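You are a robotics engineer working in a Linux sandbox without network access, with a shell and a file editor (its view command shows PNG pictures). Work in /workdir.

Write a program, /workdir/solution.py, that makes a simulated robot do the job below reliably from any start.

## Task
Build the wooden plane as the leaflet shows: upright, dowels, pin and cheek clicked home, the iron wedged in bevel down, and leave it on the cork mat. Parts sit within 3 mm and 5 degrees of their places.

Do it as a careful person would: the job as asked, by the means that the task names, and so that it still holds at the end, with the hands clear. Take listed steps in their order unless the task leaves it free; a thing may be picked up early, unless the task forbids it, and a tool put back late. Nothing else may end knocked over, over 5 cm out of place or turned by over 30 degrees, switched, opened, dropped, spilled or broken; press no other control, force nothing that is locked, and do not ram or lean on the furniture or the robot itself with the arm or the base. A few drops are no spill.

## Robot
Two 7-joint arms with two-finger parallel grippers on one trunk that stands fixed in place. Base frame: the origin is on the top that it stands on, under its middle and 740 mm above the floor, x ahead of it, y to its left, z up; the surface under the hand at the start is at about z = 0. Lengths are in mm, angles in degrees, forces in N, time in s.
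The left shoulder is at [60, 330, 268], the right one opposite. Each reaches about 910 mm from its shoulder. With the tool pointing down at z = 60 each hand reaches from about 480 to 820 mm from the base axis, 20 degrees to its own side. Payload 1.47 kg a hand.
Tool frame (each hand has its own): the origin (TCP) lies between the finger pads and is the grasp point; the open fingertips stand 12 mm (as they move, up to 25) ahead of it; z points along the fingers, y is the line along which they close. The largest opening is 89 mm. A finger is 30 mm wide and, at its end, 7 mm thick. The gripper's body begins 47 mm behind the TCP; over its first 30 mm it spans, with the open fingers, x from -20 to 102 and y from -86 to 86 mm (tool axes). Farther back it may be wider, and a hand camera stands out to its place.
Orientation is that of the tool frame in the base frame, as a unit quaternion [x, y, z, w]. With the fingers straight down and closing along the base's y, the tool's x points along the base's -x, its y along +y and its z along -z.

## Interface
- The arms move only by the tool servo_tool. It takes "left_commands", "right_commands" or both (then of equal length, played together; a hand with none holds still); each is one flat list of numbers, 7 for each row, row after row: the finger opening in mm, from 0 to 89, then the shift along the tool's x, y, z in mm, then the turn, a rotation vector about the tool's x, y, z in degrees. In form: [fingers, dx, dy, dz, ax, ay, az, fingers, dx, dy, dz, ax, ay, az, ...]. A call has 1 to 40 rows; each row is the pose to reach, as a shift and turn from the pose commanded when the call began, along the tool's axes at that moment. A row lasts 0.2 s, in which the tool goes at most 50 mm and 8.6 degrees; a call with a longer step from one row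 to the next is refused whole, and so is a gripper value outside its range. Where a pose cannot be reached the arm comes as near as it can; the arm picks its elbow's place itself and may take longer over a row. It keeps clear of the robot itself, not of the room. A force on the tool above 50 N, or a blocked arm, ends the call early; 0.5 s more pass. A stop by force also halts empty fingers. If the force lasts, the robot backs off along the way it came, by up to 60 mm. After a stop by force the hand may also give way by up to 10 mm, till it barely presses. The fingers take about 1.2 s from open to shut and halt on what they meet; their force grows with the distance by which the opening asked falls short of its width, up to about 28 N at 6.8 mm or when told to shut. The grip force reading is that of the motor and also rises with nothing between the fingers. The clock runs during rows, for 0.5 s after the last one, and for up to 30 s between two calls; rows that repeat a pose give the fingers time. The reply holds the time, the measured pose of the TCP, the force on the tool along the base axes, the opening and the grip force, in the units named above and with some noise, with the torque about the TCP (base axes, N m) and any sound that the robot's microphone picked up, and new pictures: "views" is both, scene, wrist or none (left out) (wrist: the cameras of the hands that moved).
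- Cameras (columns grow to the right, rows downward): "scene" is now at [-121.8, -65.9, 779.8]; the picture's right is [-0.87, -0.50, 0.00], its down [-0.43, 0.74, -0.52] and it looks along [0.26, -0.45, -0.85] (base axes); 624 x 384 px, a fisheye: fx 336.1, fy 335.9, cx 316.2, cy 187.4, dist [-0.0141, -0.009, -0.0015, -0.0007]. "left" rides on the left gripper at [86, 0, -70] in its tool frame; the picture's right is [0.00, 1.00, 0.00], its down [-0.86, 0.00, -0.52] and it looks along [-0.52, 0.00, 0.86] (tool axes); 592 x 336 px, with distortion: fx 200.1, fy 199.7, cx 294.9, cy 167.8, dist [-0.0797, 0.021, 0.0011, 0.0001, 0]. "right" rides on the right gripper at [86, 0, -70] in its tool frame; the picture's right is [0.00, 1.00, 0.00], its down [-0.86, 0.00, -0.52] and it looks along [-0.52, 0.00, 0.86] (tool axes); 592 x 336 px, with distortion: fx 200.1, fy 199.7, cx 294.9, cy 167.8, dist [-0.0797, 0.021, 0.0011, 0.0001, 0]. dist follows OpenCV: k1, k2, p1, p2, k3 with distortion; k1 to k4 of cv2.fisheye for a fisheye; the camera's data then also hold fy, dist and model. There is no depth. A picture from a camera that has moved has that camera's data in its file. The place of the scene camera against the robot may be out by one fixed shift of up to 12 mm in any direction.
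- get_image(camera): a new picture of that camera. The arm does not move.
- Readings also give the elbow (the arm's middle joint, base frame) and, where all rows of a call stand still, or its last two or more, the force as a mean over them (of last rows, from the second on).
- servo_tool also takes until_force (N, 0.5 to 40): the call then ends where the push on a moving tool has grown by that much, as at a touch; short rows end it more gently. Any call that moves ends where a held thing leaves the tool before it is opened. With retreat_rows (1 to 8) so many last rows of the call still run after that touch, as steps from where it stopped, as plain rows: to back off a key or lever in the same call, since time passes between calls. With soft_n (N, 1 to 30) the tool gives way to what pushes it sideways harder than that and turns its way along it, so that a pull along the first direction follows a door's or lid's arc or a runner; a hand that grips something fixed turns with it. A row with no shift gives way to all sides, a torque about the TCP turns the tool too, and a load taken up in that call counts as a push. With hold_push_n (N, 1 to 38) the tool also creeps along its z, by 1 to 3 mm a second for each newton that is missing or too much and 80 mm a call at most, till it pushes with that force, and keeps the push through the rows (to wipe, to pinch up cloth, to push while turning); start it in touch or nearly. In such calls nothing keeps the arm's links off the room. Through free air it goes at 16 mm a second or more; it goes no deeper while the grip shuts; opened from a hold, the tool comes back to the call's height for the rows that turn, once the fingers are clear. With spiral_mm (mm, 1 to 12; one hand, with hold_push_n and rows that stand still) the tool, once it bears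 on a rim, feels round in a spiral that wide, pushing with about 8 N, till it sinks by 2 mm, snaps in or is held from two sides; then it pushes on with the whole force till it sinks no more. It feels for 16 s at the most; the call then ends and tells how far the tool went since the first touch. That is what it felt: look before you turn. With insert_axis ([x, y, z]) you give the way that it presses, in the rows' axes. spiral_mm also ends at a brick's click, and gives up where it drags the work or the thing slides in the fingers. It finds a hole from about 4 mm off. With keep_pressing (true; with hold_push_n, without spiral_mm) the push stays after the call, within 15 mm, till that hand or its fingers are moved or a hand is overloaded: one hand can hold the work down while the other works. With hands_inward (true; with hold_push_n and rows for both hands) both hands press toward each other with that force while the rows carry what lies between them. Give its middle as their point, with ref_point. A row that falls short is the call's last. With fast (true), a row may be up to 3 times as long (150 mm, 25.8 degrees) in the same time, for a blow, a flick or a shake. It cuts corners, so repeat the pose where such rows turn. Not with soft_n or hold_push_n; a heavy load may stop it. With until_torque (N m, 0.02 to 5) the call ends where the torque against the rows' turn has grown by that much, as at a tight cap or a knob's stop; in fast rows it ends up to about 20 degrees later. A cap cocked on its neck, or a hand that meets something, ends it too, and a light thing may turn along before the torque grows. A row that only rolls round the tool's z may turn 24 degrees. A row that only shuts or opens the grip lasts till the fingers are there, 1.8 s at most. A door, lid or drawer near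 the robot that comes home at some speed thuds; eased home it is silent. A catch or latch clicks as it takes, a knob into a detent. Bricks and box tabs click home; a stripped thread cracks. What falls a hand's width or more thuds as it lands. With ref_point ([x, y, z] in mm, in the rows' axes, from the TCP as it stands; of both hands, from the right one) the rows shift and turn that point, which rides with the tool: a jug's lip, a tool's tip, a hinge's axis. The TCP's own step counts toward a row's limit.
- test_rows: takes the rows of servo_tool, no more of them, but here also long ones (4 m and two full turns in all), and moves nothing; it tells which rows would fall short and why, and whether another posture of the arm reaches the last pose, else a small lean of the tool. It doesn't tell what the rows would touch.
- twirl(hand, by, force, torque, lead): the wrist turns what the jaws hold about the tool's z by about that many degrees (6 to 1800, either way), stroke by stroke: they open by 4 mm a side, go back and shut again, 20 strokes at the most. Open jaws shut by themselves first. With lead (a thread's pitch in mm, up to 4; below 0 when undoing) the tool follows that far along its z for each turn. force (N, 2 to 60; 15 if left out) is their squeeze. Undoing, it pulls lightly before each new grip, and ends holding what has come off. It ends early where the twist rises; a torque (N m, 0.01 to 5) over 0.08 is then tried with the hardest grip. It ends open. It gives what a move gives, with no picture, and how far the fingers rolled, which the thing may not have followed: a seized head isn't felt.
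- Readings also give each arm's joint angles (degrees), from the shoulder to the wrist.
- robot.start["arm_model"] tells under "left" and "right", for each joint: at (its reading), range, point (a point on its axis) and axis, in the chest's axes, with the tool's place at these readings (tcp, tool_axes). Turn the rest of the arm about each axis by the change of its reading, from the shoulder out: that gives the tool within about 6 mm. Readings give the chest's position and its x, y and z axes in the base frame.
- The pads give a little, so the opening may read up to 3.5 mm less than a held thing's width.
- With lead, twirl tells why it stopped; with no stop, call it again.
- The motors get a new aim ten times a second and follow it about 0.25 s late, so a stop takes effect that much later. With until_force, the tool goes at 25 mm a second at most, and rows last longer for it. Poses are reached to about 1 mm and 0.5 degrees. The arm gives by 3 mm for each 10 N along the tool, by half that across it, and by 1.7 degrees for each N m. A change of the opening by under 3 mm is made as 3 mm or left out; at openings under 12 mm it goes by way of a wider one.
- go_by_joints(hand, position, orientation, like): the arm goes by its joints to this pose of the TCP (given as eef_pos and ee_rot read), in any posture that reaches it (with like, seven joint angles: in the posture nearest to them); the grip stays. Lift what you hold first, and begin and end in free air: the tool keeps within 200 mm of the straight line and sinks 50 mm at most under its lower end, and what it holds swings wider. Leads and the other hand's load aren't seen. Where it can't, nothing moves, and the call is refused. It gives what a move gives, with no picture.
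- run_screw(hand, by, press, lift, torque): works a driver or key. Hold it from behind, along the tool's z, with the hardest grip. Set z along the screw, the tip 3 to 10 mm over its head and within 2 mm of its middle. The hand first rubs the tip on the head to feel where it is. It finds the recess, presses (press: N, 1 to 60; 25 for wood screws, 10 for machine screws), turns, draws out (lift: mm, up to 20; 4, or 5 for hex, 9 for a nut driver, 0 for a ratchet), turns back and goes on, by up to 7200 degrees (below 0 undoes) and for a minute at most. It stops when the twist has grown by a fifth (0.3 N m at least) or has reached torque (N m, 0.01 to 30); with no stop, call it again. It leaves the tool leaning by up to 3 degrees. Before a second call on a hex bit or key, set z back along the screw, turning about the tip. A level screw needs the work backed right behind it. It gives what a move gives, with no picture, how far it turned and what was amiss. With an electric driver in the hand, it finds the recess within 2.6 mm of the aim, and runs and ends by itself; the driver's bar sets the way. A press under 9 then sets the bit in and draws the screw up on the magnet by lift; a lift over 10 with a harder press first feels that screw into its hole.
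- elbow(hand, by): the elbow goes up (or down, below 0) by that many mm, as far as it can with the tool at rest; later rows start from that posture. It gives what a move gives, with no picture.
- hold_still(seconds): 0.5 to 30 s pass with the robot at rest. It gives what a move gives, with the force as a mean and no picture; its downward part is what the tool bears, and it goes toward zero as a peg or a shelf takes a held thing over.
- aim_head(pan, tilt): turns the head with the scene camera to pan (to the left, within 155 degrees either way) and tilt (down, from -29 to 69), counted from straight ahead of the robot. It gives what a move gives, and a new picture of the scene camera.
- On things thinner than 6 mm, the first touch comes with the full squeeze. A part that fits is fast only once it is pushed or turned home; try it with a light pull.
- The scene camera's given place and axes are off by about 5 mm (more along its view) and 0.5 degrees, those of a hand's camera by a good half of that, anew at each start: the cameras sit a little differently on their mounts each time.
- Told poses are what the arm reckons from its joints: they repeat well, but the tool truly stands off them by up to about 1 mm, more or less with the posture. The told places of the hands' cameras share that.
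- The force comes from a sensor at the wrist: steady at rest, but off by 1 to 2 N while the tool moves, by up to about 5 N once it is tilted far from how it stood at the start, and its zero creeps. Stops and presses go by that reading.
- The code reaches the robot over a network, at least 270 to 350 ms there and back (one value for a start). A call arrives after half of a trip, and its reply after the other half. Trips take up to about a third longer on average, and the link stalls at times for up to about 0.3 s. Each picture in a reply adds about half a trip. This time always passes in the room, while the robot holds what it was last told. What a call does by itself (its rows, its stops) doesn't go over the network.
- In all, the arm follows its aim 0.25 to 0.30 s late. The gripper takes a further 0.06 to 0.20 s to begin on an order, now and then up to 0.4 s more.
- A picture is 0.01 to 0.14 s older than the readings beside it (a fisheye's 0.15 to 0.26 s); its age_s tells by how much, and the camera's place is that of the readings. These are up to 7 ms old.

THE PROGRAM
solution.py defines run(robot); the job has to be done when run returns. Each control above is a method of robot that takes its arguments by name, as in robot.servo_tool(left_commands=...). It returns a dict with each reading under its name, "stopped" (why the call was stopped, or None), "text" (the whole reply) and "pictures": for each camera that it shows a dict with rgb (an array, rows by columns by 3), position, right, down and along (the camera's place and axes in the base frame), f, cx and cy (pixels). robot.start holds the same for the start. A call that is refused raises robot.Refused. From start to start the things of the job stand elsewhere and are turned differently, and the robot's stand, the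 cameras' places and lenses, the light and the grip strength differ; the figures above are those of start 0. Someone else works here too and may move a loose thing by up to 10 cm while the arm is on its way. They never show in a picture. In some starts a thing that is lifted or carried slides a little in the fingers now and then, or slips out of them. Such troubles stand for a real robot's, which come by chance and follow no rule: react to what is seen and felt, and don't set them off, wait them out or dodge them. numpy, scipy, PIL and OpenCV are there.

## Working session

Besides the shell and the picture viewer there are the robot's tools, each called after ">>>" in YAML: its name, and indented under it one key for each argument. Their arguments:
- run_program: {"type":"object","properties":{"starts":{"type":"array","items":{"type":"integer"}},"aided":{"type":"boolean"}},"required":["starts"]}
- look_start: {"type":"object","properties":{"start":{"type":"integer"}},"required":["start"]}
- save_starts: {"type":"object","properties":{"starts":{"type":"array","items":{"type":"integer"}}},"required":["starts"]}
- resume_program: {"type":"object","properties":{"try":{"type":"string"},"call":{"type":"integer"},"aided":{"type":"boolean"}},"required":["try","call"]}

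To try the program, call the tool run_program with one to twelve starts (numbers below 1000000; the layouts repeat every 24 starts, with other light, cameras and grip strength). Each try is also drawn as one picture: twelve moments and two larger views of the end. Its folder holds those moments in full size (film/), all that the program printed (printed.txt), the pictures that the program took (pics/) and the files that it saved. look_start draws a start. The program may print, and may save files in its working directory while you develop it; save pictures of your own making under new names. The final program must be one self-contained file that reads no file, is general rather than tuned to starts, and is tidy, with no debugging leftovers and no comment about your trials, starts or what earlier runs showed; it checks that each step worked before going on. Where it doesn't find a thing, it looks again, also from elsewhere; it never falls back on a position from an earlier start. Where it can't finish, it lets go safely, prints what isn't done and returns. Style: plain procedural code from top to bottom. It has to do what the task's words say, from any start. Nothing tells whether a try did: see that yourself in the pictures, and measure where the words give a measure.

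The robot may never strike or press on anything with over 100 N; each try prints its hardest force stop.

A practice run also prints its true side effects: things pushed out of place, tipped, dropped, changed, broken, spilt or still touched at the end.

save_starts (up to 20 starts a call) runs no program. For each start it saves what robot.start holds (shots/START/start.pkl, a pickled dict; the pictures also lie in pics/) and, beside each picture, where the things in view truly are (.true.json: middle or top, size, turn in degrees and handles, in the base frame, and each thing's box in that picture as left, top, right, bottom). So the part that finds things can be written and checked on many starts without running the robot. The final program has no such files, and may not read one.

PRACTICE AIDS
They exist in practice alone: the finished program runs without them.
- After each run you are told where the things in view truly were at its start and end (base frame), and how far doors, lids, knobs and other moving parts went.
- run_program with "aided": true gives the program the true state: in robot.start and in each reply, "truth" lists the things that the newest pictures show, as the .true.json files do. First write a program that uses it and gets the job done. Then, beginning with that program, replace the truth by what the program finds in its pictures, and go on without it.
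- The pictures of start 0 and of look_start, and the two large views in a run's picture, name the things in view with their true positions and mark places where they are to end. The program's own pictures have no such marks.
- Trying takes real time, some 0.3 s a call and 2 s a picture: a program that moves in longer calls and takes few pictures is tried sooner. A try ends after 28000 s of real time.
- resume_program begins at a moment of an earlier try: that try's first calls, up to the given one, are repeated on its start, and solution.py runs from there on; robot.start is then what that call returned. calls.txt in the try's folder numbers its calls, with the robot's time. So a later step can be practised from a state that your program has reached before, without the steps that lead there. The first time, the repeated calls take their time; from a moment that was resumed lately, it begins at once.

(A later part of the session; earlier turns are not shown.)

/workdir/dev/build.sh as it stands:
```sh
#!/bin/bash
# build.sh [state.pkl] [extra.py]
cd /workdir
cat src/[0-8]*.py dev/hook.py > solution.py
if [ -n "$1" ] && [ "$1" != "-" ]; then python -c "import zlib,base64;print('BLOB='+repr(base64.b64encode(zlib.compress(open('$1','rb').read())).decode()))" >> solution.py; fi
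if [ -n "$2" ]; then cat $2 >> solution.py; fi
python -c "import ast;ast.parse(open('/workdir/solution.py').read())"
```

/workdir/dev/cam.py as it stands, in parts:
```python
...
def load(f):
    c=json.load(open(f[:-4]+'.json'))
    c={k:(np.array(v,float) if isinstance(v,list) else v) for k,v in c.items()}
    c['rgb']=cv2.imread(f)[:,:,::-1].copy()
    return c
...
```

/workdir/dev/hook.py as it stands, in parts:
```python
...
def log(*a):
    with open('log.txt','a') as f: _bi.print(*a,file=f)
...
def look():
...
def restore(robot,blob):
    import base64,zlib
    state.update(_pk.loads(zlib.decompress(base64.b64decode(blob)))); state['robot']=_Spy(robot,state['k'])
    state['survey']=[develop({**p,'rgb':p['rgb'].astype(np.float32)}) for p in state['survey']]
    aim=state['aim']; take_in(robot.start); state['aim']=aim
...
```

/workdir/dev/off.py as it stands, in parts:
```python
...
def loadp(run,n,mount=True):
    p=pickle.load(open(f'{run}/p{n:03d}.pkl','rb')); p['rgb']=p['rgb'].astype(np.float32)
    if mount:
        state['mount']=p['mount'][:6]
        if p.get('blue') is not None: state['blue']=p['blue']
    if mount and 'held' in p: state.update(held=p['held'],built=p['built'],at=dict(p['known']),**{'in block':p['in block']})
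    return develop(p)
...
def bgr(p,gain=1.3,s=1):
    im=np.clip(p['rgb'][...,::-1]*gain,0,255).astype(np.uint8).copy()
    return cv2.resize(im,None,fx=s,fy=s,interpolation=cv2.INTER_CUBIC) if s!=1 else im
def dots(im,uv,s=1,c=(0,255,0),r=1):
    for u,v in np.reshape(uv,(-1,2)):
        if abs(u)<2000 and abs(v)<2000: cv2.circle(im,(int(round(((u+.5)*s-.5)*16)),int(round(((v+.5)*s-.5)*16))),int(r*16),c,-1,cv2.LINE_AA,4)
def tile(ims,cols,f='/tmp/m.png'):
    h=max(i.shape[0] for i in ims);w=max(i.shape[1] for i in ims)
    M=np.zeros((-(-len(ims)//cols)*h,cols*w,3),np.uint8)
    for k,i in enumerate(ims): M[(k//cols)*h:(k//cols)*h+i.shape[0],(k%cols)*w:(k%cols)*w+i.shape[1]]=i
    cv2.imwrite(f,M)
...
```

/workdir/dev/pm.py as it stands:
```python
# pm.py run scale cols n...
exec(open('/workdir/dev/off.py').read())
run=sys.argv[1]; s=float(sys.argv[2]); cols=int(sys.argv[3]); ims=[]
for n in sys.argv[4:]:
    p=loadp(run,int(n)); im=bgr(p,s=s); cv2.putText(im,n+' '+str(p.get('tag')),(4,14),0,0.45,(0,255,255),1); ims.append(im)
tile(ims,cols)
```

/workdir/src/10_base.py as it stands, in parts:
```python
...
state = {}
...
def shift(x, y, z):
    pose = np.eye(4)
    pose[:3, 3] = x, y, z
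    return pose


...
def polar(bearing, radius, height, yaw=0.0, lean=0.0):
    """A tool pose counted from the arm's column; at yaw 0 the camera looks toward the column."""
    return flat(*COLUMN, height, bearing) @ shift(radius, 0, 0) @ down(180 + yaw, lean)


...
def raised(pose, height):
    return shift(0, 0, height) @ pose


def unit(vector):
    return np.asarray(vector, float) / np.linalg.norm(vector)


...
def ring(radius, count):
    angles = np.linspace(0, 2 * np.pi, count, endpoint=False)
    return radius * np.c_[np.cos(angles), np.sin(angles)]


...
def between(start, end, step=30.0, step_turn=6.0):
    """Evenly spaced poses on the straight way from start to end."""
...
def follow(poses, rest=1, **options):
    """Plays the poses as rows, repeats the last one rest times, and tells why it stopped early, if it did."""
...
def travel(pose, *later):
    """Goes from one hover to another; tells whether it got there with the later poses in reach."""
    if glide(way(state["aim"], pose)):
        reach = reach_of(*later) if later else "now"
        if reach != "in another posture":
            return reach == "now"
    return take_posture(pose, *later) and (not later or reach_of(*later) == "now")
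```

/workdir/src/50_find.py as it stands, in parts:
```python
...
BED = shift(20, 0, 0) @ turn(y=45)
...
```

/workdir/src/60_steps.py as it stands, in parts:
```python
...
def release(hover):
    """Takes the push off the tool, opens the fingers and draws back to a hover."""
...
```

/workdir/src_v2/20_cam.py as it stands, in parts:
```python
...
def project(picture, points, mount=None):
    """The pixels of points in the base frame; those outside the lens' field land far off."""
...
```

View /tmp/m.png

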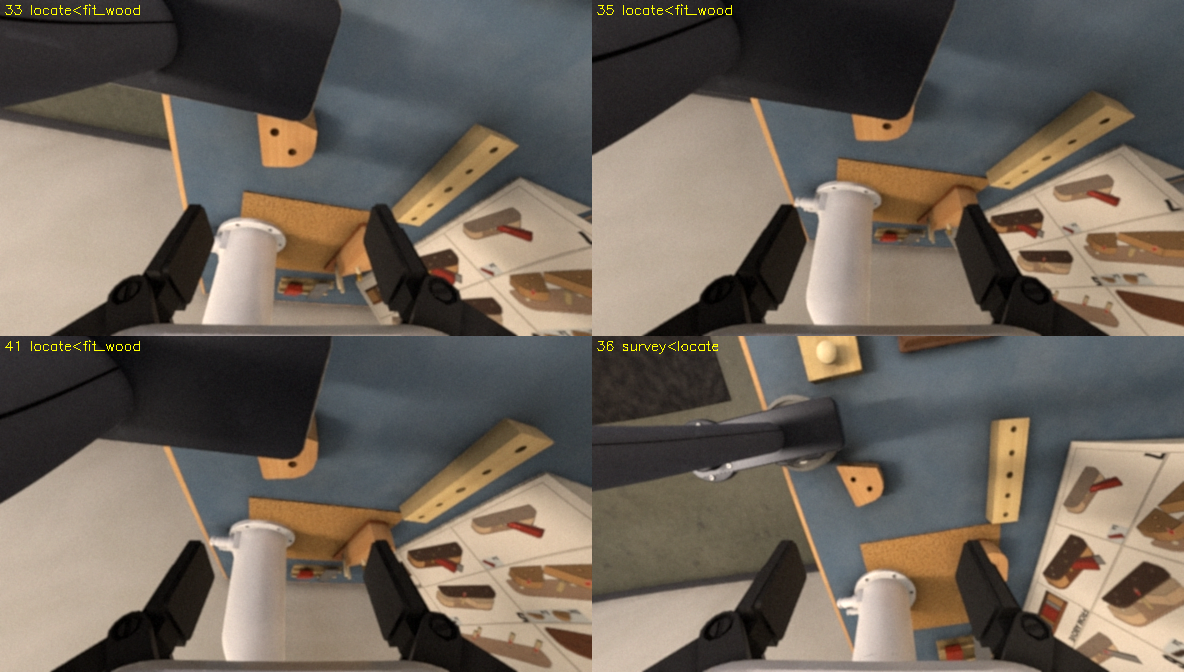

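```bash
cd /workdir; python - <<'E'
exec(open('/workdir/dev/off.py').read())
P={n:loadp('runs/032_start11',n) for n in (33,35,41,36)}
def tri(obs):
    f=least_squares(lambda X:np.concatenate([project(P[n],X)-np.array(uv) for n,uv in obs]),[60,-20,120.]); return f.x,np.abs(f.fun).max()
print(tri([(33,(311,120)),(35,(319,119)),(41,(301,121)),(36,(253,110))]))
print(tri([(33,(342,3)),(36,(243,61))]))
for n in P: print(n,P[n]['told'][:3,3])
E
python - <<'E'
exec(open('/workdir/dev/off.py').read())
import glob
ims=[]
for r,n in (('runs/032_start11',36),('runs/032_start11',37),('runs/032_start10',44),('runs/032_start10',31)):
    p=loadp(r,n); im=bgr(p,gain=2.0,s=1.5)
    for z in (0,50,100,150,200,250):
        dots(im,project(p,np.array([[0,0,z]])),1.5,(0,255,0),2)
    dots(im,project(p,np.c_[ring(50,40),np.zeros(40)]),1.5,(0,0,255),1)
    ims.append(im)
tile(ims,2)
E
```

```text
(array([ 73.78, -23.11, 106.43]), np.float64(1.7077883391888236))
(array([72.63, 25.64, 97.16]), np.float64(0.24609467075710256))
33 [ 50.7  21.7 198.9]
35 [ 46.   34.6 173.7]
41 [ 55.5  38.3 173.7]
36 [116.2 -13.  325.1]
```

View /tmp/m.png

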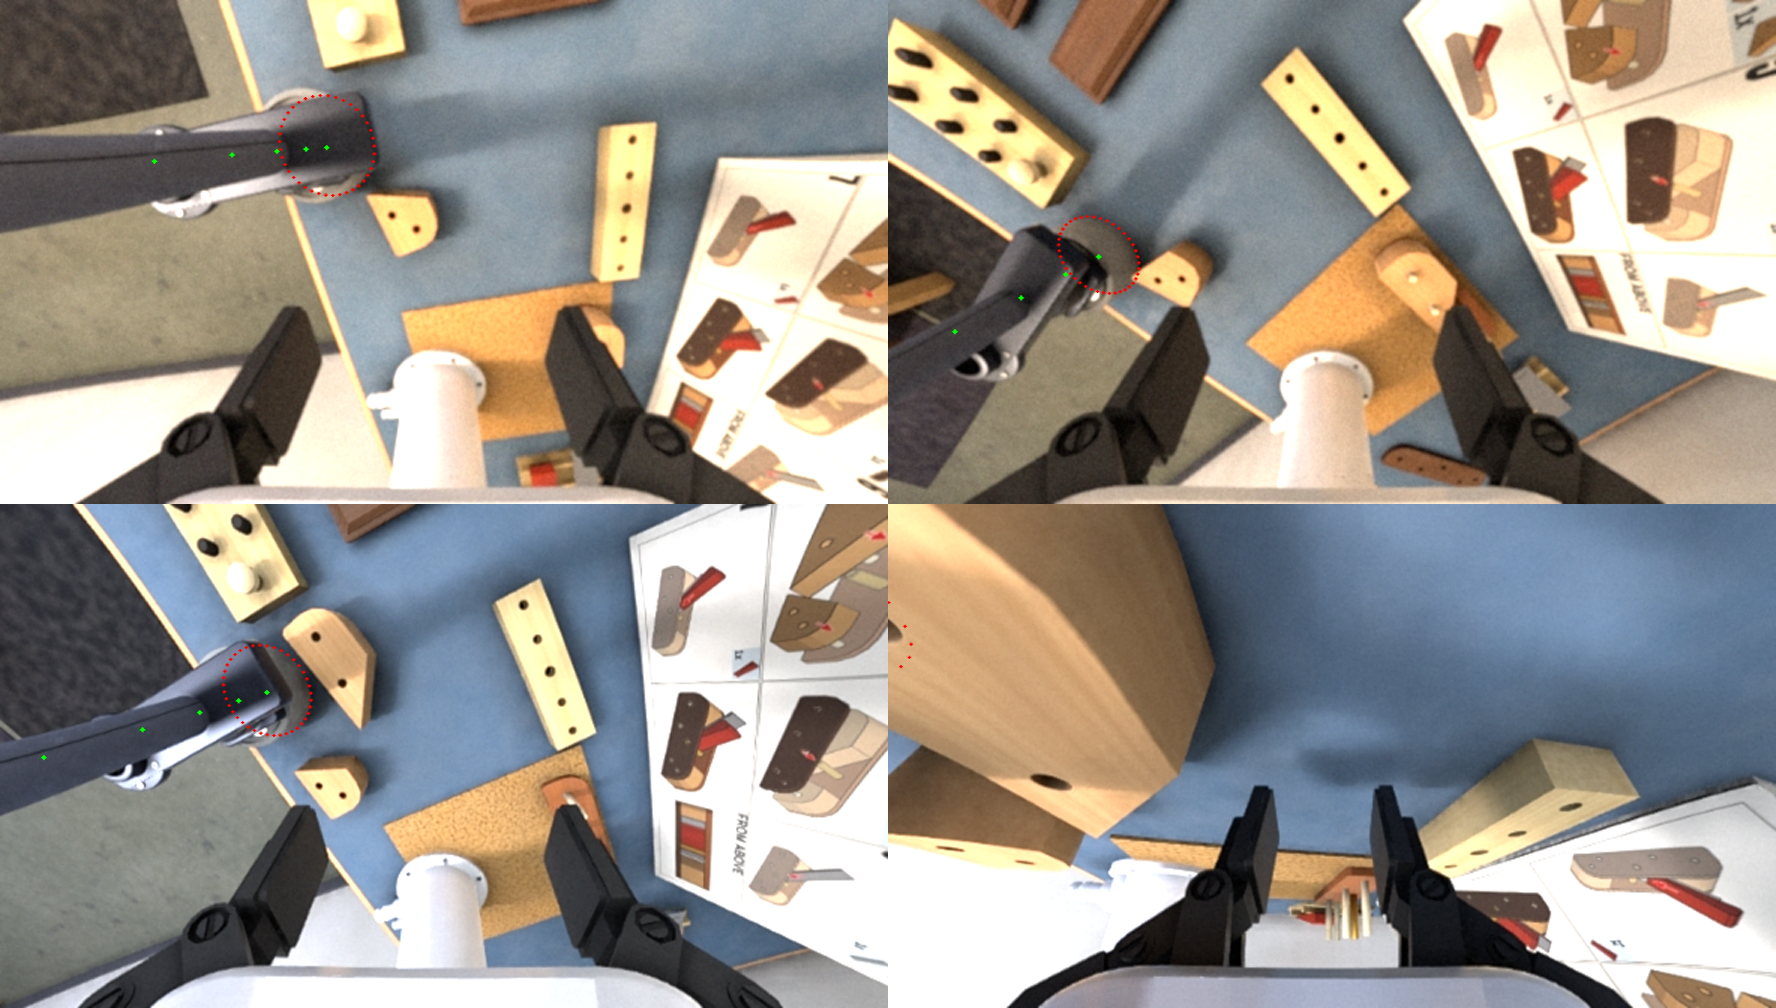

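```bash
cd /workdir; cat > dev/slides.py <<'E'
import sys,glob,re
from collections import defaultdict
R=defaultdict(list)
names={2:'plane dowel',3:'plane dowel',4:'plane dowel',5:'plane dowel',6:'brass cross pin',7:'heel block',8:'toe block',9:'walnut plane cheek',13:'thick plane iron',14:'plane wedge'}
for pat in sys.argv[1:]:
  for d in sorted(glob.glob('/workdir/runs/%s_*'%pat),key=lambda d:int(d.split('start')[-1])):
    step=0; out=[]; seen=set()
    for l in open(d+'/log.txt'):
        if l.startswith('==== STEP'): step=int(l.split()[2])
        if l.startswith('   WATCH') and step not in seen:
            seen.add(step); best=None
            for part in l[9:].split(' | '):
                m=re.match(r'(.*) \[(.*)\] rel \[(.*)\] yaw (\S+) tilt (\S+)',part)
                if m and m.group(1)==names[step]:
                    rel=[float(v) for v in m.group(3).split()]
                    if best is None or abs(rel[2])<abs(best[0][2]): best=(rel,m.group(5))
            out.append('%d:%s'%(step,'-' if best is None else '%.0f/%s'%(best[0][2],best[1])))
    print(d.split('/')[-1],' '.join(out))
E
python dev/slides.py 032 029 027; grep -h "depth \[" runs/032*/log.txt | tr '\n' ' '; grep -h "seat " runs/032*/log.txt | tr -d '\n'
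```

```text
032_start10 2:-27/0 3:-27/0 4:-28/0 5:-28/0 6:-27/0
032_start11 2:-28/0 3:-28/0 4:-28/0 5:-28/0 6:-27/0 7:-27/1
032_start13 2:-28/0 3:-27/0 4:-27/0 5:-27/0 6:-28/0 7:-26/0 8:-27/0 9:-22/0 13:-49/45 14:-34/50
032_start14 2:-28/0 3:-26/0 4:-28/0 5:-28/0 6:-27/0 7:-26/0 8:-25/0 9:-23/0 13:-49/45 14:-34/50
032_start15 2:-27/0 3:-27/0 4:-28/0 5:-26/0 6:-27/0 7:-25/0 8:-23/0 9:-23/0 13:-49/45 14:-36/52
032_start16 2:-27/0 3:-28/0 4:-27/0 5:-27/0 6:-27/0
032_start17 2:-27/0 3:-27/0 4:-27/0 5:-28/0 6:-28/0 7:-26/0 8:-24/0 9:-22/0 13:-49/45 14:-34/50
032_start18 2:-26/0 3:-26/0 4:-26/0 5:-26/0 6:-26/0 7:-26/0 8:-28/0 9:-24/0 13:-50/45 14:-40/50
032_start19 2:-27/0 3:-27/0 4:-28/0 5:-27/0 6:-28/0 7:-25/0 8:-24/0 9:-20/0 13:-50/45 14:-33/51
032_start20 2:-27/0 3:-27/0 4:-28/0 5:-28/0 6:-28/0 7:-25/0 8:-24/0 9:-22/1 13:-49/45 14:-34/50
032_start21 2:-28/0 3:-27/0 4:-27/0 5:-28/0 6:-27/0 7:-26/0 8:-28/0 9:-19/0 13:-48/45 14:-32/50
032_start22 2:-27/0 3:-27/0 4:-26/0 5:-28/0 6:-27/0
029_start0 2:-27/0 3:-28/0 4:-27/0 5:-28/0 6:-27/0 7:-26/0 8:-24/0 9:-23/0
029_start5 2:-28/1 3:-28/0 4:-28/1 5:-29/0 6:-28/0 7:-25/0
029_start6 2:-28/0 3:-28/0 4:-28/0 5:-27/1 6:-27/0 7:-25/0 8:-25/0 9:-22/0 13:-51/45 14:-35/51
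029_start7 2:-28/0 3:-27/0 4:-28/0 5:-27/0 6:-28/0 7:-26/0 8:-24/0 9:-20/0
029_start8 2:-27/0 3:-27/0 4:-28/0 5:-28/0 6:-27/0 7:-26/0 8:-26/0 9:-19/0
029_start9 2:-27/0 3:-27/0 4:-27/0 5:-27/0 6:-28/0
027_start0 2:-28/0 3:-27/0 4:-28/0 5:-27/0 6:-27/0 7:-27/0 8:-27/0
   depth [8.08 0.14 0.2 ]    depth [2.   0.64 1.67]    depth [ 8.41  0.01 -0.17]    depth [2.1  0.18 2.16]    depth [8.84 0.4  0.07]    depth [2.37 0.64 1.67]    depth [ 7.97  0.61 -0.45]    depth [2.03 1.55 1.37]    depth [ 8.4   0.07 -0.18]    depth [6.68 0.66 1.75]    depth [ 7.96 -0.75 -0.17]    depth [0.57 0.43 0.88]    depth [8.37 0.1  0.14]    depth [1.01 0.42 1.1 ]    depth [ 7.9  -0.06  0.2 ]    depth [1.39 0.24 1.05]    seat 0.0   seat -0.1   seat 0.4   seat -6.9   seat -0.2   seat 0.1   seat -3.6   seat -0.1   seat -0.2   seat -3.5   seat 0.1   seat 0.1   seat -4.1   seat -0.1   seat 0.3   seat -5.4   seat -0.2   seat 0.2   seat -5.7   seat 0.0   seat -0.1   seat -6.5   seat 0.1   seat 0.8   seat -5.3Traceback (most recent call last):
  File "/workdir/dev/slides.py", line 14, in <module>
    if m and m.group(1)==names[step]:
                         ~~~~~^^^^^^
KeyError: 11
```

```bash
cd /workdir; for s in 18 17; do awk '/==== STEP 13/,/DONE/' runs/032_start$s/log.txt | grep -E "feel|WATCH|depth|STEP" | grep -v grasp | cut -c1-330 | sed -E 's/\| (plane dowel|cherry|walnut|toe|heel)[^|]*//g; s/ q [-0-9 ]+/ /'; done
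```

```text
==== STEP 13 put in the iron
   WATCH thick plane iron [253.0, -254.0, 105.0] rel [ -0.6 -23.5 -50.1] yaw -90 tilt 45 z [60.0, 151.0]
308 feel<feed<fit_blade {'until_force': 5} t590 [253.9, -235.9, 148.9] F [0.0, 0.1, -1.8] w 38.1 
310 feel<feed<fit_blade {'until_force': 5} t595 [253.7, -241.5, 143.6] F [-0.1, 0.4, -1.8] w 38.1 
   feed [ 0. -0.  0.] depth 4.6
311 feel<fit_blade {'until_force': 8} t601 [253.7, -274.1, 110.6] F [0.0, 0.5, -1.9] w 38.1 
312 feel<fit_blade {'until_force': 5} t606 [253.6, -285.6, 96.8] F [0.1, 0.5, -2.3] w 38.1 
   depth [ 8.4   0.07 -0.18]
   WATCH 
==== STEP 14 drive in the wedge
   WATCH plane wedge [253.0, -273.0, 97.0] rel [ -0.5  -8.  -39.9] yaw -91 tilt 50 z [57.0, 138.0]
337 feel<feed<fit_blade {'until_force': 5} t659 [254.0, -270.6, 131.2] F [0.2, 0.3, -1.0] w 38.1 
339 feel<feed<fit_blade {'until_force': 5} t664 [253.3, -276.3, 126.1] F [0.2, 0.3, -0.9] w 38.1 
   feed [ 0. -0.  0.] depth 4.7
340 feel<fit_blade {'until_force': 8} t669 [252.9, -303.9, 97.1] F [0.1, 1.8, -1.5] w 38.1 
341 feel<fit_blade {'until_force': 24} t675 [254.3, -316.5, 86.0] F [0.1, 0.4, 0.1] w 38.1 TOUCH 
   depth [6.68 0.66 1.75]
   WATCH 
==== STEP 13 put in the iron
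   WATCH thick plane iron [252.0, -260.0, 105.0] rel [ -0.1 -22.5 -49.4] yaw -90 tilt 45 z [60.0, 150.0]
300 feel<feed<fit_blade {'until_force': 5} t569 [252.2, -243.3, 148.6] F [0.4, 0.2, -1.4] w 38.0 
302 feel<feed<fit_blade {'until_force': 5} t573 [252.2, -248.2, 143.3] F [0.7, 0.5, -2.0] w 38.0 
   feed [ 0. -0.  0.] depth 4.2
303 feel<fit_blade {'until_force': 8} t579 [251.8, -280.9, 110.4] F [0.2, 0.5, -1.7] w 38.0 
304 feel<fit_blade {'until_force': 5} t584 [251.7, -292.6, 96.8] F [0.4, 0.0, -1.1] w 38.0 
   depth [ 7.97  0.61 -0.45]
   WATCH 
==== STEP 14 drive in the wedge
   WATCH plane wedge [253.0, -279.0, 97.0] rel [  0.6  -6.7 -34.5] yaw -90 tilt 50 z [57.0, 138.0]
328 feel<feed<fit_blade {'until_force': 5} t632 [251.9, -278.1, 126.5] F [0.2, 0.2, -0.6] w 38.0 
330 feel<feed<fit_blade {'until_force': 5} t637 [252.7, -283.7, 121.0] F [0.5, 0.0, -0.5] w 38.0 
   feed [ 0. -0.  0.] depth 4.7
331 feel<fit_blade {'until_force': 8} t642 [252.5, -310.6, 92.6] F [-0.2, 2.1, -0.4] w 38.0 
332 feel<fit_blade {'until_force': 24} t647 [253.1, -320.1, 84.1] F [0.3, -0.7, 2.7] w 38.0 TOUCH 
   depth [2.03 1.55 1.37]
   WATCH 
```

```bash
cd /workdir; sed -n '338,343p' runs/032_start18/calls.txt | cut -c1-200; cat > /tmp/wedge_test.py <<'E'
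def run(robot):
    restore(robot,BLOB); state['opening']=26; state['aim']=state['tool']; state['held']=None
    body=state['at']['upright']; bed=body@BED
    d=unit(bed[:3,0]*24-bed[:3,2]*3.7); a0=state['aim']
    def show(tag):
        look()
        T={t['name']:t for t in state['truth']}
        log('   >>',tag,'hand',bed[:3,:3].T@(state['tool'][:3,3]-a0[:3,3]),'F',bed[:3,:3].T@state['force'],[(n[:6],T[n]['centre'][1:],T[n]['tilt']) for n in ('plane wedge','thick plane iron','brass cross pin','heel block','toe block') if n in T])
    for k in list(range(4,22,1)):
        follow([shift(*d*k)@a0],rest=3); show(k)
        if np.linalg.norm(state['force'])>30: break
    release(raised(state["tool"] @ shift(0, 0, -30), 40)); travel(polar(0,210,200,0,-10)); show('end')
E
dev/build.sh runs/032_start18/state_13.pkl /tmp/wedge_test.py
```

```text
338 660.4 s servo_tool
339 663.6 s servo_tool
340 669.1 s servo_tool
341 674.8 s servo_tool
342 676.2 s servo_tool
343 678.5 s servo_tool
```

>>> resume_program:
  try: "032_start18"
  call: 340
  aided: true

```text
start 18: the program ran to its end; ended at 721 s after 42 calls; force stops 0; side effects: none; picture: runs/033_start18/film.png
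truly, at the start (base frame, mm): cork mat top [165.0, -330.0, 4.0], turned -90.0 degrees; cherry plane cheek middle [217.0, -320.0, 9.0], turned -86.0 degrees; heel block middle [145.0, -77.0, 20.0], turned -97.0 degrees; toe block middle [4.0, -153.0, 20.0], turned -106.0 degrees; thick plane iron middle [266.0, -576.0, 18.0], turned -67.0 degrees; plane wedge middle [202.0, -604.0, 21.0], turned -67.0 degrees; plane dowel middle [238.0, -40.0, 36.0], turned -83.0 degrees; plane dowel middle [242.0, -74.0, 36.0], turned -83.0 degrees; plane dowel middle [250.0, -141.0, 36.0], turned -83.0 degrees; plane dowel middle [255.0, -175.0, 36.0], turned -83.0 degrees; brass cross pin middle [246.0, -107.0, 36.0], turned -83.0 degrees; walnut plane cheek middle [64.0, -616.0, 5.0], turned -72.0 degrees; wooden plane leaflet middle [476.0, -197.0, 133.0], turned -87.0 degrees; dowel block middle [246.0, -107.0, 12.0], turned -83.0 degrees; raised panel middle [225.0, 108.0, 9.0], turned -90.0 degrees; ribbed rest middle [234.0, -590.0, 8.0], turned -67.0 degrees
truly, at the end (base frame, mm): cork mat top [165.0, -330.0, 4.0], turned -90.0 degrees; cherry plane cheek middle [277.0, -333.0, 31.0], turned -91.0 degrees; heel block middle [253.0, -295.0, 30.0], turned -91.0 degrees; toe block middle [252.0, -394.0, 31.0], turned -91.0 degrees; thick plane iron middle [253.0, -312.0, 47.0], turned -91.0 degrees; plane wedge middle [254.0, -323.0, 46.0], turned -90.0 degrees; plane dowel middle [252.0, -260.0, 28.0], turned -91.0 degrees; plane dowel middle [251.0, -306.0, 20.0], turned -91.0 degrees; plane dowel middle [251.0, -387.0, 19.0], turned -91.0 degrees; plane dowel middle [250.0, -409.0, 35.0], turned 89.0 degrees; brass cross pin middle [251.0, -339.0, 40.0], turned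 -91.0 degrees; walnut plane cheek middle [228.0, -332.0, 31.0], turned -91.0 degrees; wooden plane leaflet middle [476.0, -197.0, 133.0], turned -87.0 degrees; dowel block middle [246.0, -108.0, 12.0], turned -83.0 degrees; ribbed rest middle [234.0, -590.0, 8.0], turned -67.0 degrees; panelled door leaflet middle [479.0, 420.0, 133.0], turned -90.0 degrees
```

```bash
cd /workdir; grep ">>" runs/033_start18/log.txt | cut -c1-250
```

```text
   >> 4 hand [3.61 0.41 0.07] F [-1.13  0.79 -1.27] [('plane ', [-314.0, 55.0], 50), ('thick ', [-312.0, 46.0], 44), ('brass ', [-338.0, 39.0], 90), ('heel b', [-293.0, 30.0], 90), ('toe bl', [-392.0, 30.0], 90)]
   >> 5 hand [ 3.96  0.51 -0.43] F [-1.63  0.4   0.49] [('plane ', [-315.0, 54.0], 50), ('thick ', [-312.0, 46.0], 44), ('brass ', [-338.0, 39.0], 90), ('heel b', [-293.0, 30.0], 90), ('toe bl', [-392.0, 30.0], 90)]
   >> 6 hand [ 5.16  0.31 -0.07] F [-2.55  0.89  0.14] [('plane ', [-315.0, 53.0], 50), ('thick ', [-312.0, 46.0], 44), ('brass ', [-338.0, 39.0], 90), ('heel b', [-293.0, 30.0], 90), ('toe bl', [-392.0, 30.0], 90)]
   >> 7 hand [ 5.66  0.31 -0.28] F [-2.55  0.4   0.85] [('plane ', [-316.0, 53.0], 50), ('thick ', [-312.0, 46.0], 44), ('brass ', [-338.0, 39.0], 90), ('heel b', [-293.0, 30.0], 90), ('toe bl', [-392.0, 30.0], 90)]
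   >> 8 hand [ 6.93  0.02 -0.  ] F [-2.27  0.99  0.14] [('plane ', [-317.0, 52.0], 50), ('thick ', [-312.0, 46.0], 44), ('brass ', [-338.0, 39.0], 90), ('heel b', [-294.0, 30.0], 90), ('toe bl', [-393.0, 30.0], 90)]
   >> 9 hand [ 7.49  0.22 -0.42] F [-3.04 -0.    1.48] [('plane ', [-317.0, 51.0], 50), ('thick ', [-312.0, 46.0], 44), ('brass ', [-338.0, 39.0], 90), ('heel b', [-294.0, 30.0], 90), ('toe bl', [-393.0, 30.0], 90)]
   >> 10 hand [ 8.06  0.32 -0.42] F [-3.75 -0.    1.77] [('plane ', [-317.0, 51.0], 50), ('thick ', [-312.0, 46.0], 44), ('brass ', [-338.0, 39.0], 90), ('heel b', [-294.0, 30.0], 90), ('toe bl', [-393.0, 30.0], 90)]
   >> 11 hand [ 9.33  0.22 -0.14] F [-3.32  0.2   1.34] [('plane ', [-318.0, 50.0], 50), ('thick ', [-312.0, 46.0], 44), ('brass ', [-339.0, 39.0], 90), ('heel b', [-294.0, 30.0], 90), ('toe bl', [-393.0, 30.0], 90)]
   >> 12 hand [ 9.83  0.42 -0.21] F [-5.02 -0.41  2.9 ] [('plane ', [-319.0, 50.0], 50), ('thick ', [-312.0, 46.0], 44), ('brass ', [-339.0, 39.0], 90), ('heel b', [-294.0, 30.0], 90), ('toe bl', [-393.0, 30.0], 90)]
   >> 13 hand [10.82  0.53  0.07] F [-5.3  -0.41  3.04] [('plane ', [-319.0, 49.0], 50), ('thick ', [-312.0, 46.0], 45), ('brass ', [-339.0, 39.0], 90), ('heel b', [-294.0, 30.0], 90), ('toe bl', [-393.0, 30.0], 90)]
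   >> 14 hand [11.31  0.73 -0.  ] F [-5.09 -0.41  2.97] [('plane ', [-320.0, 49.0], 50), ('thick ', [-312.0, 46.0], 45), ('brass ', [-339.0, 39.0], 90), ('heel b', [-294.0, 30.0], 90), ('toe bl', [-393.0, 30.0], 90)]
   >> 15 hand [12.51  0.83  0.07] F [-8.42  0.29  3.46] [('plane ', [-321.0, 48.0], 50), ('thick ', [-312.0, 46.0], 45), ('brass ', [-339.0, 39.0], 90), ('heel b', [-294.0, 30.0], 90), ('toe bl', [-393.0, 30.0], 90)]
   >> 16 hand [13.22  1.03  0.07] F [-8.2  -1.01  4.67] [('plane ', [-321.0, 48.0], 50), ('thick ', [-312.0, 46.0], 45), ('brass ', [-339.0, 39.0], 90), ('heel b', [-294.0, 30.0], 90), ('toe bl', [-394.0, 30.0], 90)]
   >> 17 hand [14.21  1.03  0.49] F [-7.64  0.79  4.38] [('plane ', [-322.0, 47.0], 50), ('thick ', [-312.0, 47.0], 45), ('brass ', [-340.0, 39.0], 90), ('heel b', [-295.0, 30.0], 90), ('toe bl', [-394.0, 30.0], 90)]
   >> 18 hand [14.78  1.14  0.49] F [-7.71  0.79  4.45] [('plane ', [-322.0, 47.0], 50), ('thick ', [-312.0, 47.0], 45), ('brass ', [-340.0, 39.0], 90), ('heel b', [-295.0, 30.0], 90), ('toe bl', [-394.0, 30.0], 90)]
   >> 19 hand [15.48  1.14  0.35] F [-9.83  0.09  6.29] [('plane ', [-323.0, 46.0], 50), ('thick ', [-312.0, 47.0], 45), ('brass ', [-340.0, 40.0], 90), ('heel b', [-295.0, 30.0], 90), ('toe bl', [-394.0, 30.0], 90)]
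   >> 20 hand [16.05  1.14  0.63] F [-10.61  -0.21   6.36] [('plane ', [-323.0, 46.0], 50), ('thick ', [-312.0, 47.0], 45), ('brass ', [-340.0, 40.0], 90), ('heel b', [-295.0, 30.0], 90), ('toe bl', [-394.0, 30.0], 90)]
   >> 21 hand [17.04  1.04  0.49] F [-11.74   1.38   4.81] [('plane ', [-324.0, 45.0], 51), ('thick ', [-313.0, 47.0], 45), ('brass ', [-340.0, 40.0], 90), ('heel b', [-295.0, 30.0], 90), ('toe bl', [-394.0, 30.0], 90)]
   >> end hand [-56.12  17.68  91.81] F [ 0.21  1.1  -0.78] [('plane ', [-323.0, 46.0], 51), ('thick ', [-312.0, 47.0], 45), ('brass ', [-339.0, 40.0], 90), ('heel b', [-295.0, 30.0], 90), ('toe bl', [-394.0, 31.0], 90)]
```

```bash
cd /workdir; dev/build.sh runs/032_start17/state_13.pkl /tmp/wedge_test.py
```

```text
(no output)
```

>>> resume_program:
  try: "032_start17"
  call: 331
  aided: true

```text
start 17: the program ran to its end; ended at 690 s after 38 calls; force stops 0; side effects: none; picture: runs/034_start17/film.png
truly, at the start (base frame, mm): cork mat top [165.0, -330.0, 4.0], turned -90.0 degrees; cherry plane cheek middle [176.0, -333.0, 9.0], turned -91.0 degrees; heel block middle [151.0, -97.0, 20.0], turned -85.0 degrees; toe block middle [50.0, -145.0, 20.0], turned -71.0 degrees; thick plane iron middle [254.0, -583.0, 18.0], turned -86.0 degrees; plane wedge middle [184.0, -587.0, 21.0], turned -86.0 degrees; plane dowel middle [290.0, -5.0, 36.0], turned -94.0 degrees; plane dowel middle [288.0, -39.0, 36.0], turned -94.0 degrees; plane dowel middle [283.0, -106.0, 36.0], turned -94.0 degrees; plane dowel middle [281.0, -140.0, 36.0], turned -94.0 degrees; brass cross pin middle [286.0, -73.0, 36.0], turned -94.0 degrees; walnut plane cheek middle [95.0, -604.0, 5.0], turned -90.0 degrees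; ribbed rest middle [219.0, -585.0, 8.0], turned -86.0 degrees; dowel block middle [286.0, -73.0, 12.0], turned -94.0 degrees; raised panel middle [225.0, 108.0, 9.0], turned -90.0 degrees; wooden plane leaflet middle [465.0, -400.0, 133.0], turned -105.0 degrees
truly, at the end (base frame, mm): cork mat top [165.0, -330.0, 4.0], turned -90.0 degrees; cherry plane cheek middle [277.0, -338.0, 30.0], turned -90.0 degrees; heel block middle [252.0, -300.0, 30.0], turned -90.0 degrees; toe block middle [252.0, -399.0, 30.0], turned -90.0 degrees; thick plane iron middle [252.0, -318.0, 47.0], turned -90.0 degrees; plane wedge middle [253.0, -326.0, 49.0], turned -90.0 degrees; plane dowel middle [251.0, -266.0, 28.0], turned -90.0 degrees; plane dowel middle [251.0, -312.0, 20.0], turned -90.0 degrees; plane dowel middle [250.0, -392.0, 18.0], turned -90.0 degrees; plane dowel middle [250.0, -414.0, 34.0], turned -90.0 degrees; brass cross pin middle [251.0, -345.0, 39.0], turned -90.0 degrees; walnut plane cheek middle [227.0, -338.0, 30.0], turned -90.0 degrees; wooden plane leaflet middle [465.0, -400.0, 133.0], turned -105.0 degrees; dowel block middle [285.0, -74.0, 12.0], turned -93.0 degrees; ribbed rest middle [219.0, -585.0, 8.0], turned -86.0 degrees; panelled door leaflet middle [479.0, 420.0, 133.0], turned -90.0 degrees
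```

```bash
cd /workdir; grep ">>" runs/034_start17/log.txt | cut -c1-250 | sed -E "s/\('(plane|thick|brass) ', //g; s/\('(heel b|toe bl)', //g; s/\.0//g"; python dev/pm.py runs/034_start17 1 2 $(ls runs/034_start17/p*.pkl | sed -E 's/.*p0*([0-9]+).pkl/\1/' | tail -2)
```

```text
   >> 4 hand [ 4.17  0.6  -07] F [-1.63  0.3   0.64] [[-320, 55], 50), [-318, 46], 44), [-344, 39], 90), [-299, 30], 90), [-398, 30], 90)]
   >> 5 hand [ 4.74  0.6  -0.21] F [-2.4  -0.1   1.84] [[-321, 54], 50), [-318, 46], 44), [-344, 39], 90), [-299, 30], 90), [-398, 30], 90)]
   >> 6 hand [ 5.94  0.51 -0.28] F [-3.18  0.3   1.63] [[-321, 54], 50), [-318, 46], 44), [-344, 39], 90), [-299, 30], 90), [-398, 30], 90)]
   >> 7 hand [ 6.86  0.51 -0.21] F [-3.54  0.2   1.56] [[-322, 53], 50), [-318, 46], 44), [-344, 39], 90), [-299, 30], 90), [-398, 30], 90)]
   >> 8 hand [ 7.99  0.61 -0.35] F [-3.32 -0.    1.63] [[-323, 52], 50), [-318, 46], 44), [-344, 39], 90), [-300, 30], 90), [-399, 30], 90)]
   >> 9 hand [ 8.63  0.71 -0.43] F [-4.31 -0.2   2.19] [[-323, 52], 50), [-318, 46], 44), [-345, 39], 90), [-300, 30], 90), [-399, 30], 90)]
   >> 10 hand [10.32  0.21 -0.42] F [-3.68  0.9   2.69] [[-325, 50], 50), [-318, 46], 45), [-345, 39], 90), [-300, 30], 90), [-399, 30], 90)]
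   >> 11 hand [11.1   0.41 -0.5 ] F [-5.44 -0.5   4.17] [[-325, 50], 50), [-318, 46], 45), [-345, 39], 90), [-300, 30], 90), [-399, 30], 90)]
   >> 12 hand [11.53  0.51 -0.5 ] F [-6.5  -0.6   4.67] [[-325, 50], 50), [-318, 46], 45), [-345, 39], 90), [-300, 30], 90), [-399, 30], 90)]
   >> 13 hand [11.74  0.61 -0.42] F [-9.83 -1.4   7.28] [[-325, 49], 50), [-318, 46], 45), [-345, 39], 90), [-300, 30], 90), [-399, 30], 90)]
   >> 14 hand [122  0.71 -0.14] F [-10.75   1.19   5.8 ] [[-326, 49], 50), [-318, 47], 45), [-345, 39], 90), [-300, 30], 90), [-399, 30], 90)]
   >> 15 hand [12.16  0.71 -0.  ] F [-16.12   0.69   7.49] [[-326, 49], 51), [-318, 47], 45), [-345, 39], 90), [-300, 30], 90), [-399, 30], 90)]
   >> 16 hand [12.23  0.71 -07] F [-19.59  -0.11   9.83] [[-326, 49], 51), [-318, 47], 45), [-345, 39], 90), [-300, 30], 90), [-399, 30], 90)]
   >> 17 hand [12.3   0.71 -0.  ] F [-23.33  -0.71  12.3 ] [[-326, 49], 51), [-318, 47], 45), [-345, 39], 90), [-300, 30], 90), [-399, 30], 90)]
   >> 18 hand [12.37  0.81  07] F [-25.1   -1.21  11.67] [[-326, 49], 51), [-318, 47], 45), [-345, 39], 90), [-300, 30], 90), [-399, 30], 90)]
   >> 19 hand [12.44  0.71 -0.  ] F [-29.21   1.98  11.95] [[-326, 49], 51), [-318, 47], 45), [-345, 39], 90), [-300, 30], 90), [-399, 30], 90)]
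   >> end hand [-61.33  17.53  891] F [-07  0.2  -0.78] [[-326, 49], 51), [-318, 47], 45), [-345, 39], 90), [-300, 30], 90), [-399, 30], 90)]
```

View /tmp/m.png

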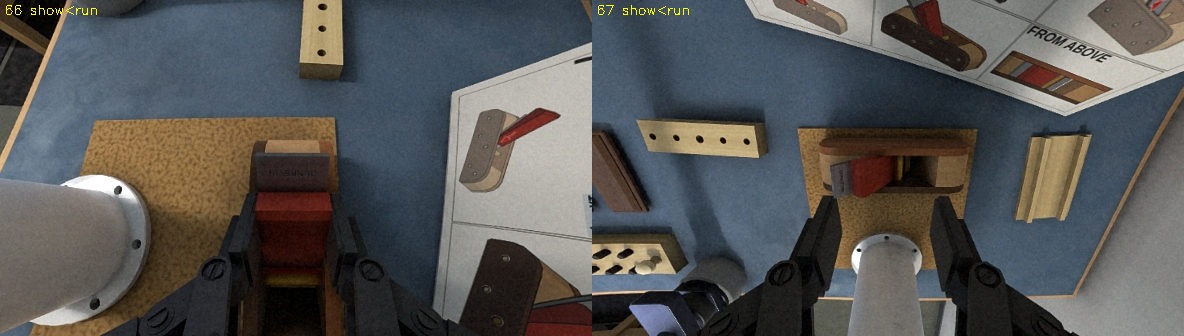

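```bash
cd /workdir; grep -h -i "heard\|sound" runs/032_start1[78]/log.txt | sed -E 's/ q [-0-9 ]+/ /' | cut -c1-200; cat > /tmp/wedge_test.py <<'E'
def run(robot):
    restore(robot,BLOB); state['opening']=26; state['aim']=state['tool']; state['held']=None
    body=state['at']['upright']; bed=body@BED
    d=unit(bed[:3,0]*24-bed[:3,2]*3.7); a0=state['aim']
    def show(tag):
        look()
        T={t['name']:t for t in state['truth']}
        log('   >>',tag,'hand',bed[:3,:3].T@(state['tool'][:3,3]-a0[:3,3]),'F',bed[:3,:3].T@state['force'],[(T[n]['centre'],T[n]['tilt'],T[n]['yaw']) for n in ('plane wedge','thick plane iron','heel block') if n in T])
    for side in (-1.2,1.2):
      for k in (4,8,11,13,15,17,19):
        follow(between(state['aim'],shift(*(d*k+bed[:3,1]*side))@a0,1),rest=3); show(k)
        if np.linalg.norm(state['force'])>25: break
      follow(between(state['aim'],a0,1),rest=3); show('back')
E
dev/build.sh runs/032_start18/state_13.pkl /tmp/wedge_test.py
```

```text
63 feel<fit_rod {'until_force': 24} t136 [263.9, -411.2, 58.6] F [-3.3, 2.1, 20.6] w 8.0 {'heard': 'snap'}
85 feel<fit_rod {'until_force': 24} t177 [248.9, -390.6, 58.7] F [-3.0, 2.5, 21.4] w 8.0 {'heard': 'snap'}
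107 feel<fit_rod {'until_force': 24} t220 [251.9, -309.7, 58.6] F [-5.0, -0.9, 21.5] w 8.0 {'heard': 'snap'}
129 feel<fit_rod {'until_force': 24} t262 [260.4, -263.5, 58.0] F [-3.8, -0.5, 17.6] w 8.0 {'heard': 'snap'}
152 feel<fit_rod {'until_force': 24} t303 [270.7, -342.5, 61.7] F [-0.4, 0.6, 0.5] w 10.1 TOUCH {'heard': 'snap'}
244 feel<fit_wood {'until_force': 30} t470 [264.0, -318.0, 75.5] F [-3.9, -0.7, 20.1] w 52.1 {'heard': 'snap'}
60 feel<fit_rod {'until_force': 24} t131 [265.5, -405.2, 57.1] F [-3.3, 1.0, 16.5] w 8.1 {'heard': 'snap'}
82 feel<fit_rod {'until_force': 24} t173 [250.4, -383.0, 57.7] F [-3.8, 1.9, 21.4] w 8.1 {'heard': 'snap'}
104 feel<fit_rod {'until_force': 23} t216 [253.0, -301.2, 57.4] F [-4.3, -2.1, 21.1] w 8.1 {'heard': 'snap'}
126 feel<fit_rod {'until_force': 24} t258 [261.8, -253.4, 56.8] F [-2.2, -1.9, 18.9] w 8.1 {'heard': 'snap'}
148 feel<fit_rod {'until_force': 22} t298 [273.0, -331.8, 61.2] F [0.6, 0.2, 0.5] w 9.9 TOUCH {'heard': 'snap'}
252 feel<fit_wood {'until_force': 30} t487 [267.0, -308.2, 75.4] F [-3.0, -2.8, 19.8] w 51.9 {'heard': 'snap'}
```

>>> resume_program:
  try: "032_start18"
  call: 340
  aided: true

```text
start 18: the program ran to its end; ended at 717 s after 32 calls; force stops 0; side effects: wp wedge is still touched; picture: runs/035_start18/film.png
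truly, at the start (base frame, mm): cork mat top [165.0, -330.0, 4.0], turned -90.0 degrees; cherry plane cheek middle [217.0, -320.0, 9.0], turned -86.0 degrees; heel block middle [145.0, -77.0, 20.0], turned -97.0 degrees; toe block middle [4.0, -153.0, 20.0], turned -106.0 degrees; thick plane iron middle [266.0, -576.0, 18.0], turned -67.0 degrees; plane wedge middle [202.0, -604.0, 21.0], turned -67.0 degrees; plane dowel middle [238.0, -40.0, 36.0], turned -83.0 degrees; plane dowel middle [242.0, -74.0, 36.0], turned -83.0 degrees; plane dowel middle [250.0, -141.0, 36.0], turned -83.0 degrees; plane dowel middle [255.0, -175.0, 36.0], turned -83.0 degrees; brass cross pin middle [246.0, -107.0, 36.0], turned -83.0 degrees; walnut plane cheek middle [64.0, -616.0, 5.0], turned -72.0 degrees; wooden plane leaflet middle [476.0, -197.0, 133.0], turned -87.0 degrees; dowel block middle [246.0, -107.0, 12.0], turned -83.0 degrees; raised panel middle [225.0, 108.0, 9.0], turned -90.0 degrees; ribbed rest middle [234.0, -590.0, 8.0], turned -67.0 degrees
truly, at the end (base frame, mm): cork mat top [165.0, -330.0, 4.0], turned -90.0 degrees; cherry plane cheek middle [277.0, -332.0, 30.0], turned -90.0 degrees; heel block middle [253.0, -294.0, 30.0], turned -90.0 degrees; toe block middle [252.0, -393.0, 30.0], turned -90.0 degrees; thick plane iron middle [254.0, -313.0, 46.0], turned -90.0 degrees; plane wedge middle [253.0, -313.0, 59.0], turned -90.0 degrees; brass cross pin middle [251.0, -339.0, 39.0], turned -90.0 degrees; walnut plane cheek middle [228.0, -332.0, 30.0], turned -90.0 degrees; dowel block middle [246.0, -108.0, 12.0], turned -83.0 degrees; wooden plane leaflet middle [476.0, -197.0, 133.0], turned -87.0 degrees; ribbed rest middle [234.0,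 -590.0, 8.0], turned -67.0 degrees; panelled door leaflet middle [479.0, 420.0, 133.0], turned -90.0 degrees; raised panel middle [225.0, 108.0, 9.0], turned -90.0 degrees; raised panel middle [225.0, 200.0, 9.0], turned -90.0 degrees; turned door knob middle [65.0, 86.0, 32.0], turned -90.0 degrees
```

```bash
cd /workdir; grep ">>" runs/035_start18/log.txt | cut -c1-250 | sed -E "s/\.0([],)])/\1/g"
```

```text
   >> 4 hand [ 3.4  -0.59  0.14] F [-1.63  0.99 -0.64] [([252, -314, 55], 50, -91), ([253, -312, 46], 44, -90), ([253, -293, 30], 90, -91)]
   >> 8 hand [ 6.93 -0.48 -0.14] F [-2.05 -0.2   0.92] [([252, -317, 52], 50, -91), ([253, -313, 46], 44, -91), ([253, -294, 30], 90, -91)]
   >> 11 hand [ 9.48 -0.28  0.14] F [-4.38 -0.5   3.11] [([252, -319, 51], 50, -91), ([253, -313, 46], 44, -91), ([253, -294, 30], 90, -91)]
   >> 13 hand [10.96 -0.27  0.35] F [-6.86 -0.21  3.75] [([253, -320, 49], 50, -91), ([253, -313, 46], 44, -91), ([253, -295, 30], 90, -91)]
   >> 15 hand [12.37 -0.17  0.64] F [-7.5  -0.11  3.82] [([253, -321, 49], 50, -90), ([253, -313, 46], 45, -91), ([253, -295, 30], 90, -91)]
   >> 17 hand [13.79 -0.07  0.64] F [-10.32  -0.41   5.37] [([253, -322, 48], 50, -90), ([253, -313, 46], 45, -91), ([253, -295, 30], 90, -91)]
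   >> 19 hand [15.7   0.24  0.99] F [-13.79  -0.72   7.  ] [([253, -323, 47], 50, -90), ([254, -313, 47], 45, -91), ([253, -295, 30], 90, -91)]
   >> back hand [-0.28  0.1   0.71] F [ 3.96  0.5  -4.24] [([253, -312, 58], 50, -90), ([253, -303, 57], 45, -90), ([253, -285, 40], 90, -90)]
   >> 4 hand [2.82 1.71 0.84] F [-0.64 -0.   -0.64] [([254, -315, 56], 50, -91), ([255, -314, 46], 43, -90), ([254, -294, 30], 90, -90)]
   >> 8 hand [6.93 1.82 0.7 ] F [-0.35  0.    0.78] [([255, -318, 53], 50, -90), ([255, -314, 46], 44, -90), ([254, -295, 30], 90, -90)]
   >> 11 hand [9.05 1.52 0.99] F [-3.47  0.8   1.48] [([254, -319, 51], 50, -90), ([255, -314, 46], 44, -90), ([254, -296, 30], 90, -90)]
   >> 13 hand [10.39  1.83  1.06] F [-4.81 -0.6   3.11] [([255, -320, 51], 50, -90), ([255, -314, 46], 44, -90), ([254, -296, 30], 90, -90)]
   >> 15 hand [12.02  1.83  1.13] F [-7.78  0.19  3.39] [([255, -321, 50], 50, -90), ([255, -314, 46], 44, -90), ([254, -296, 30], 90, -90)]
   >> 17 hand [13.43  2.04  1.41] F [-10.04  -0.31   4.95] [([255, -322, 49], 50, -90), ([255, -314, 46], 45, -90), ([254, -296, 30], 90, -90)]
   >> 19 hand [15.13  2.04  1.83] F [-11.17  -0.31   6.22] [([255, -324, 48], 50, -90), ([255, -315, 47], 45, -90), ([254, -297, 30], 90, -90)]
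   >> back hand [-0.42  0.2   1.56] F [ 0.63  0.9  -2.34] [([253, -313, 59], 50, -90), ([254, -313, 46], 44, -90), ([253, -294, 30], 90, -90)]
```

```bash
cd /workdir; python - <<'E'
import json
S=set()
for s in range(24):
    for c in ('scene','right','left'):
        for t in json.load(open(f'/workdir/shots/{s}/pics/000_{c}.true.json'))['things']:
            if t['name'] in('plane wedge','thick plane iron','brass cross pin','heel block'): S.add((t['name'],tuple(t['size'])))
print(S)
E
cat > /tmp/wedge_test.py <<'E'
def run(robot):
    restore(robot,BLOB); state['opening']=26; state['aim']=state['tool']; state['held']=None
    body=state['at']['upright']; bed=body@BED
    d=unit(bed[:3,0]*24-bed[:3,2]*3.7); a0=state['aim']
    def show(tag):
        look()
        T={t['name']:t for t in state['truth']}
        log('   >>',tag,'hand',bed[:3,:3].T@(state['tool'][:3,3]-a0[:3,3]),'F',bed[:3,:3].T@state['force'],[(T[n]['centre'],T[n]['tilt'],T[n]['yaw']) for n in ('plane wedge','thick plane iron','heel block') if n in T])
    for k,n in ((8,0),(10,1),(11,2),(12,3),(13,4),(14,4),(15,4),(16,4),(17,4),(19,4),(21,4),(23,4),(25,4),(27,4),(29,4)):
        follow(between(state['aim'],shift(*(d*k-bed[:3,2]*n))@a0,1),rest=3); show(k)
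        if np.linalg.norm(state['force'])>36: break
E
dev/build.sh runs/032_start18/state_13.pkl /tmp/wedge_test.py
```

```text
{('thick plane iron', (124.0, 38.0, 4.0)), ('brass cross pin', (10.0, 10.0, 55.0)), ('heel block', (115.0, 52.0, 40.0)), ('plane wedge', (90.0, 38.0, 19.0))}
```

>>> resume_program:
  try: "032_start18"
  call: 340
  aided: true

```text
start 18: the program ran to its end; ended at 701 s after 26 calls; force stops 0; side effects: wp cheek is still touched; wp cover is still touched; wp wedge is still touched; picture: runs/036_start18/film.png
truly, at the start (base frame, mm): cork mat top [165.0, -330.0, 4.0], turned -90.0 degrees; cherry plane cheek middle [217.0, -320.0, 9.0], turned -86.0 degrees; heel block middle [145.0, -77.0, 20.0], turned -97.0 degrees; toe block middle [4.0, -153.0, 20.0], turned -106.0 degrees; thick plane iron middle [266.0, -576.0, 18.0], turned -67.0 degrees; plane wedge middle [202.0, -604.0, 21.0], turned -67.0 degrees; plane dowel middle [238.0, -40.0, 36.0], turned -83.0 degrees; plane dowel middle [242.0, -74.0, 36.0], turned -83.0 degrees; plane dowel middle [250.0, -141.0, 36.0], turned -83.0 degrees; plane dowel middle [255.0, -175.0, 36.0], turned -83.0 degrees; brass cross pin middle [246.0, -107.0, 36.0], turned -83.0 degrees; walnut plane cheek middle [64.0, -616.0, 5.0], turned -72.0 degrees; wooden plane leaflet middle [476.0, -197.0, 133.0], turned -87.0 degrees; dowel block middle [246.0, -107.0, 12.0], turned -83.0 degrees; raised panel middle [225.0, 108.0, 9.0], turned -90.0 degrees; ribbed rest middle [234.0, -590.0, 8.0], turned -67.0 degrees
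truly, at the end (base frame, mm): cork mat top [165.0, -330.0, 4.0], turned -90.0 degrees; cherry plane cheek middle [278.0, -333.0, 30.0], turned -90.0 degrees; heel block middle [254.0, -294.0, 30.0], turned -90.0 degrees; toe block middle [253.0, -394.0, 30.0], turned -90.0 degrees; thick plane iron middle [254.0, -312.0, 47.0], turned -90.0 degrees; plane wedge middle [255.0, -323.0, 45.0], turned -90.0 degrees; brass cross pin middle [252.0, -340.0, 39.0], turned -90.0 degrees; walnut plane cheek middle [229.0, -333.0, 30.0], turned -90.0 degrees; dowel block middle [246.0, -108.0, 12.0], turned -83.0 degrees; wooden plane leaflet middle [476.0, -197.0, 133.0], turned -87.0 degrees; ribbed rest middle [234.0, -590.0, 8.0], turned -67.0 degrees; panelled door leaflet middle [479.0, 420.0, 133.0], turned -90.0 degrees; raised panel middle [225.0, 200.0, 9.0], turned -90.0 degrees; raised panel middle [225.0, 108.0, 9.0], turned -90.0 degrees; turned door knob middle [65.0, 86.0, 32.0], turned -90.0 degrees
```

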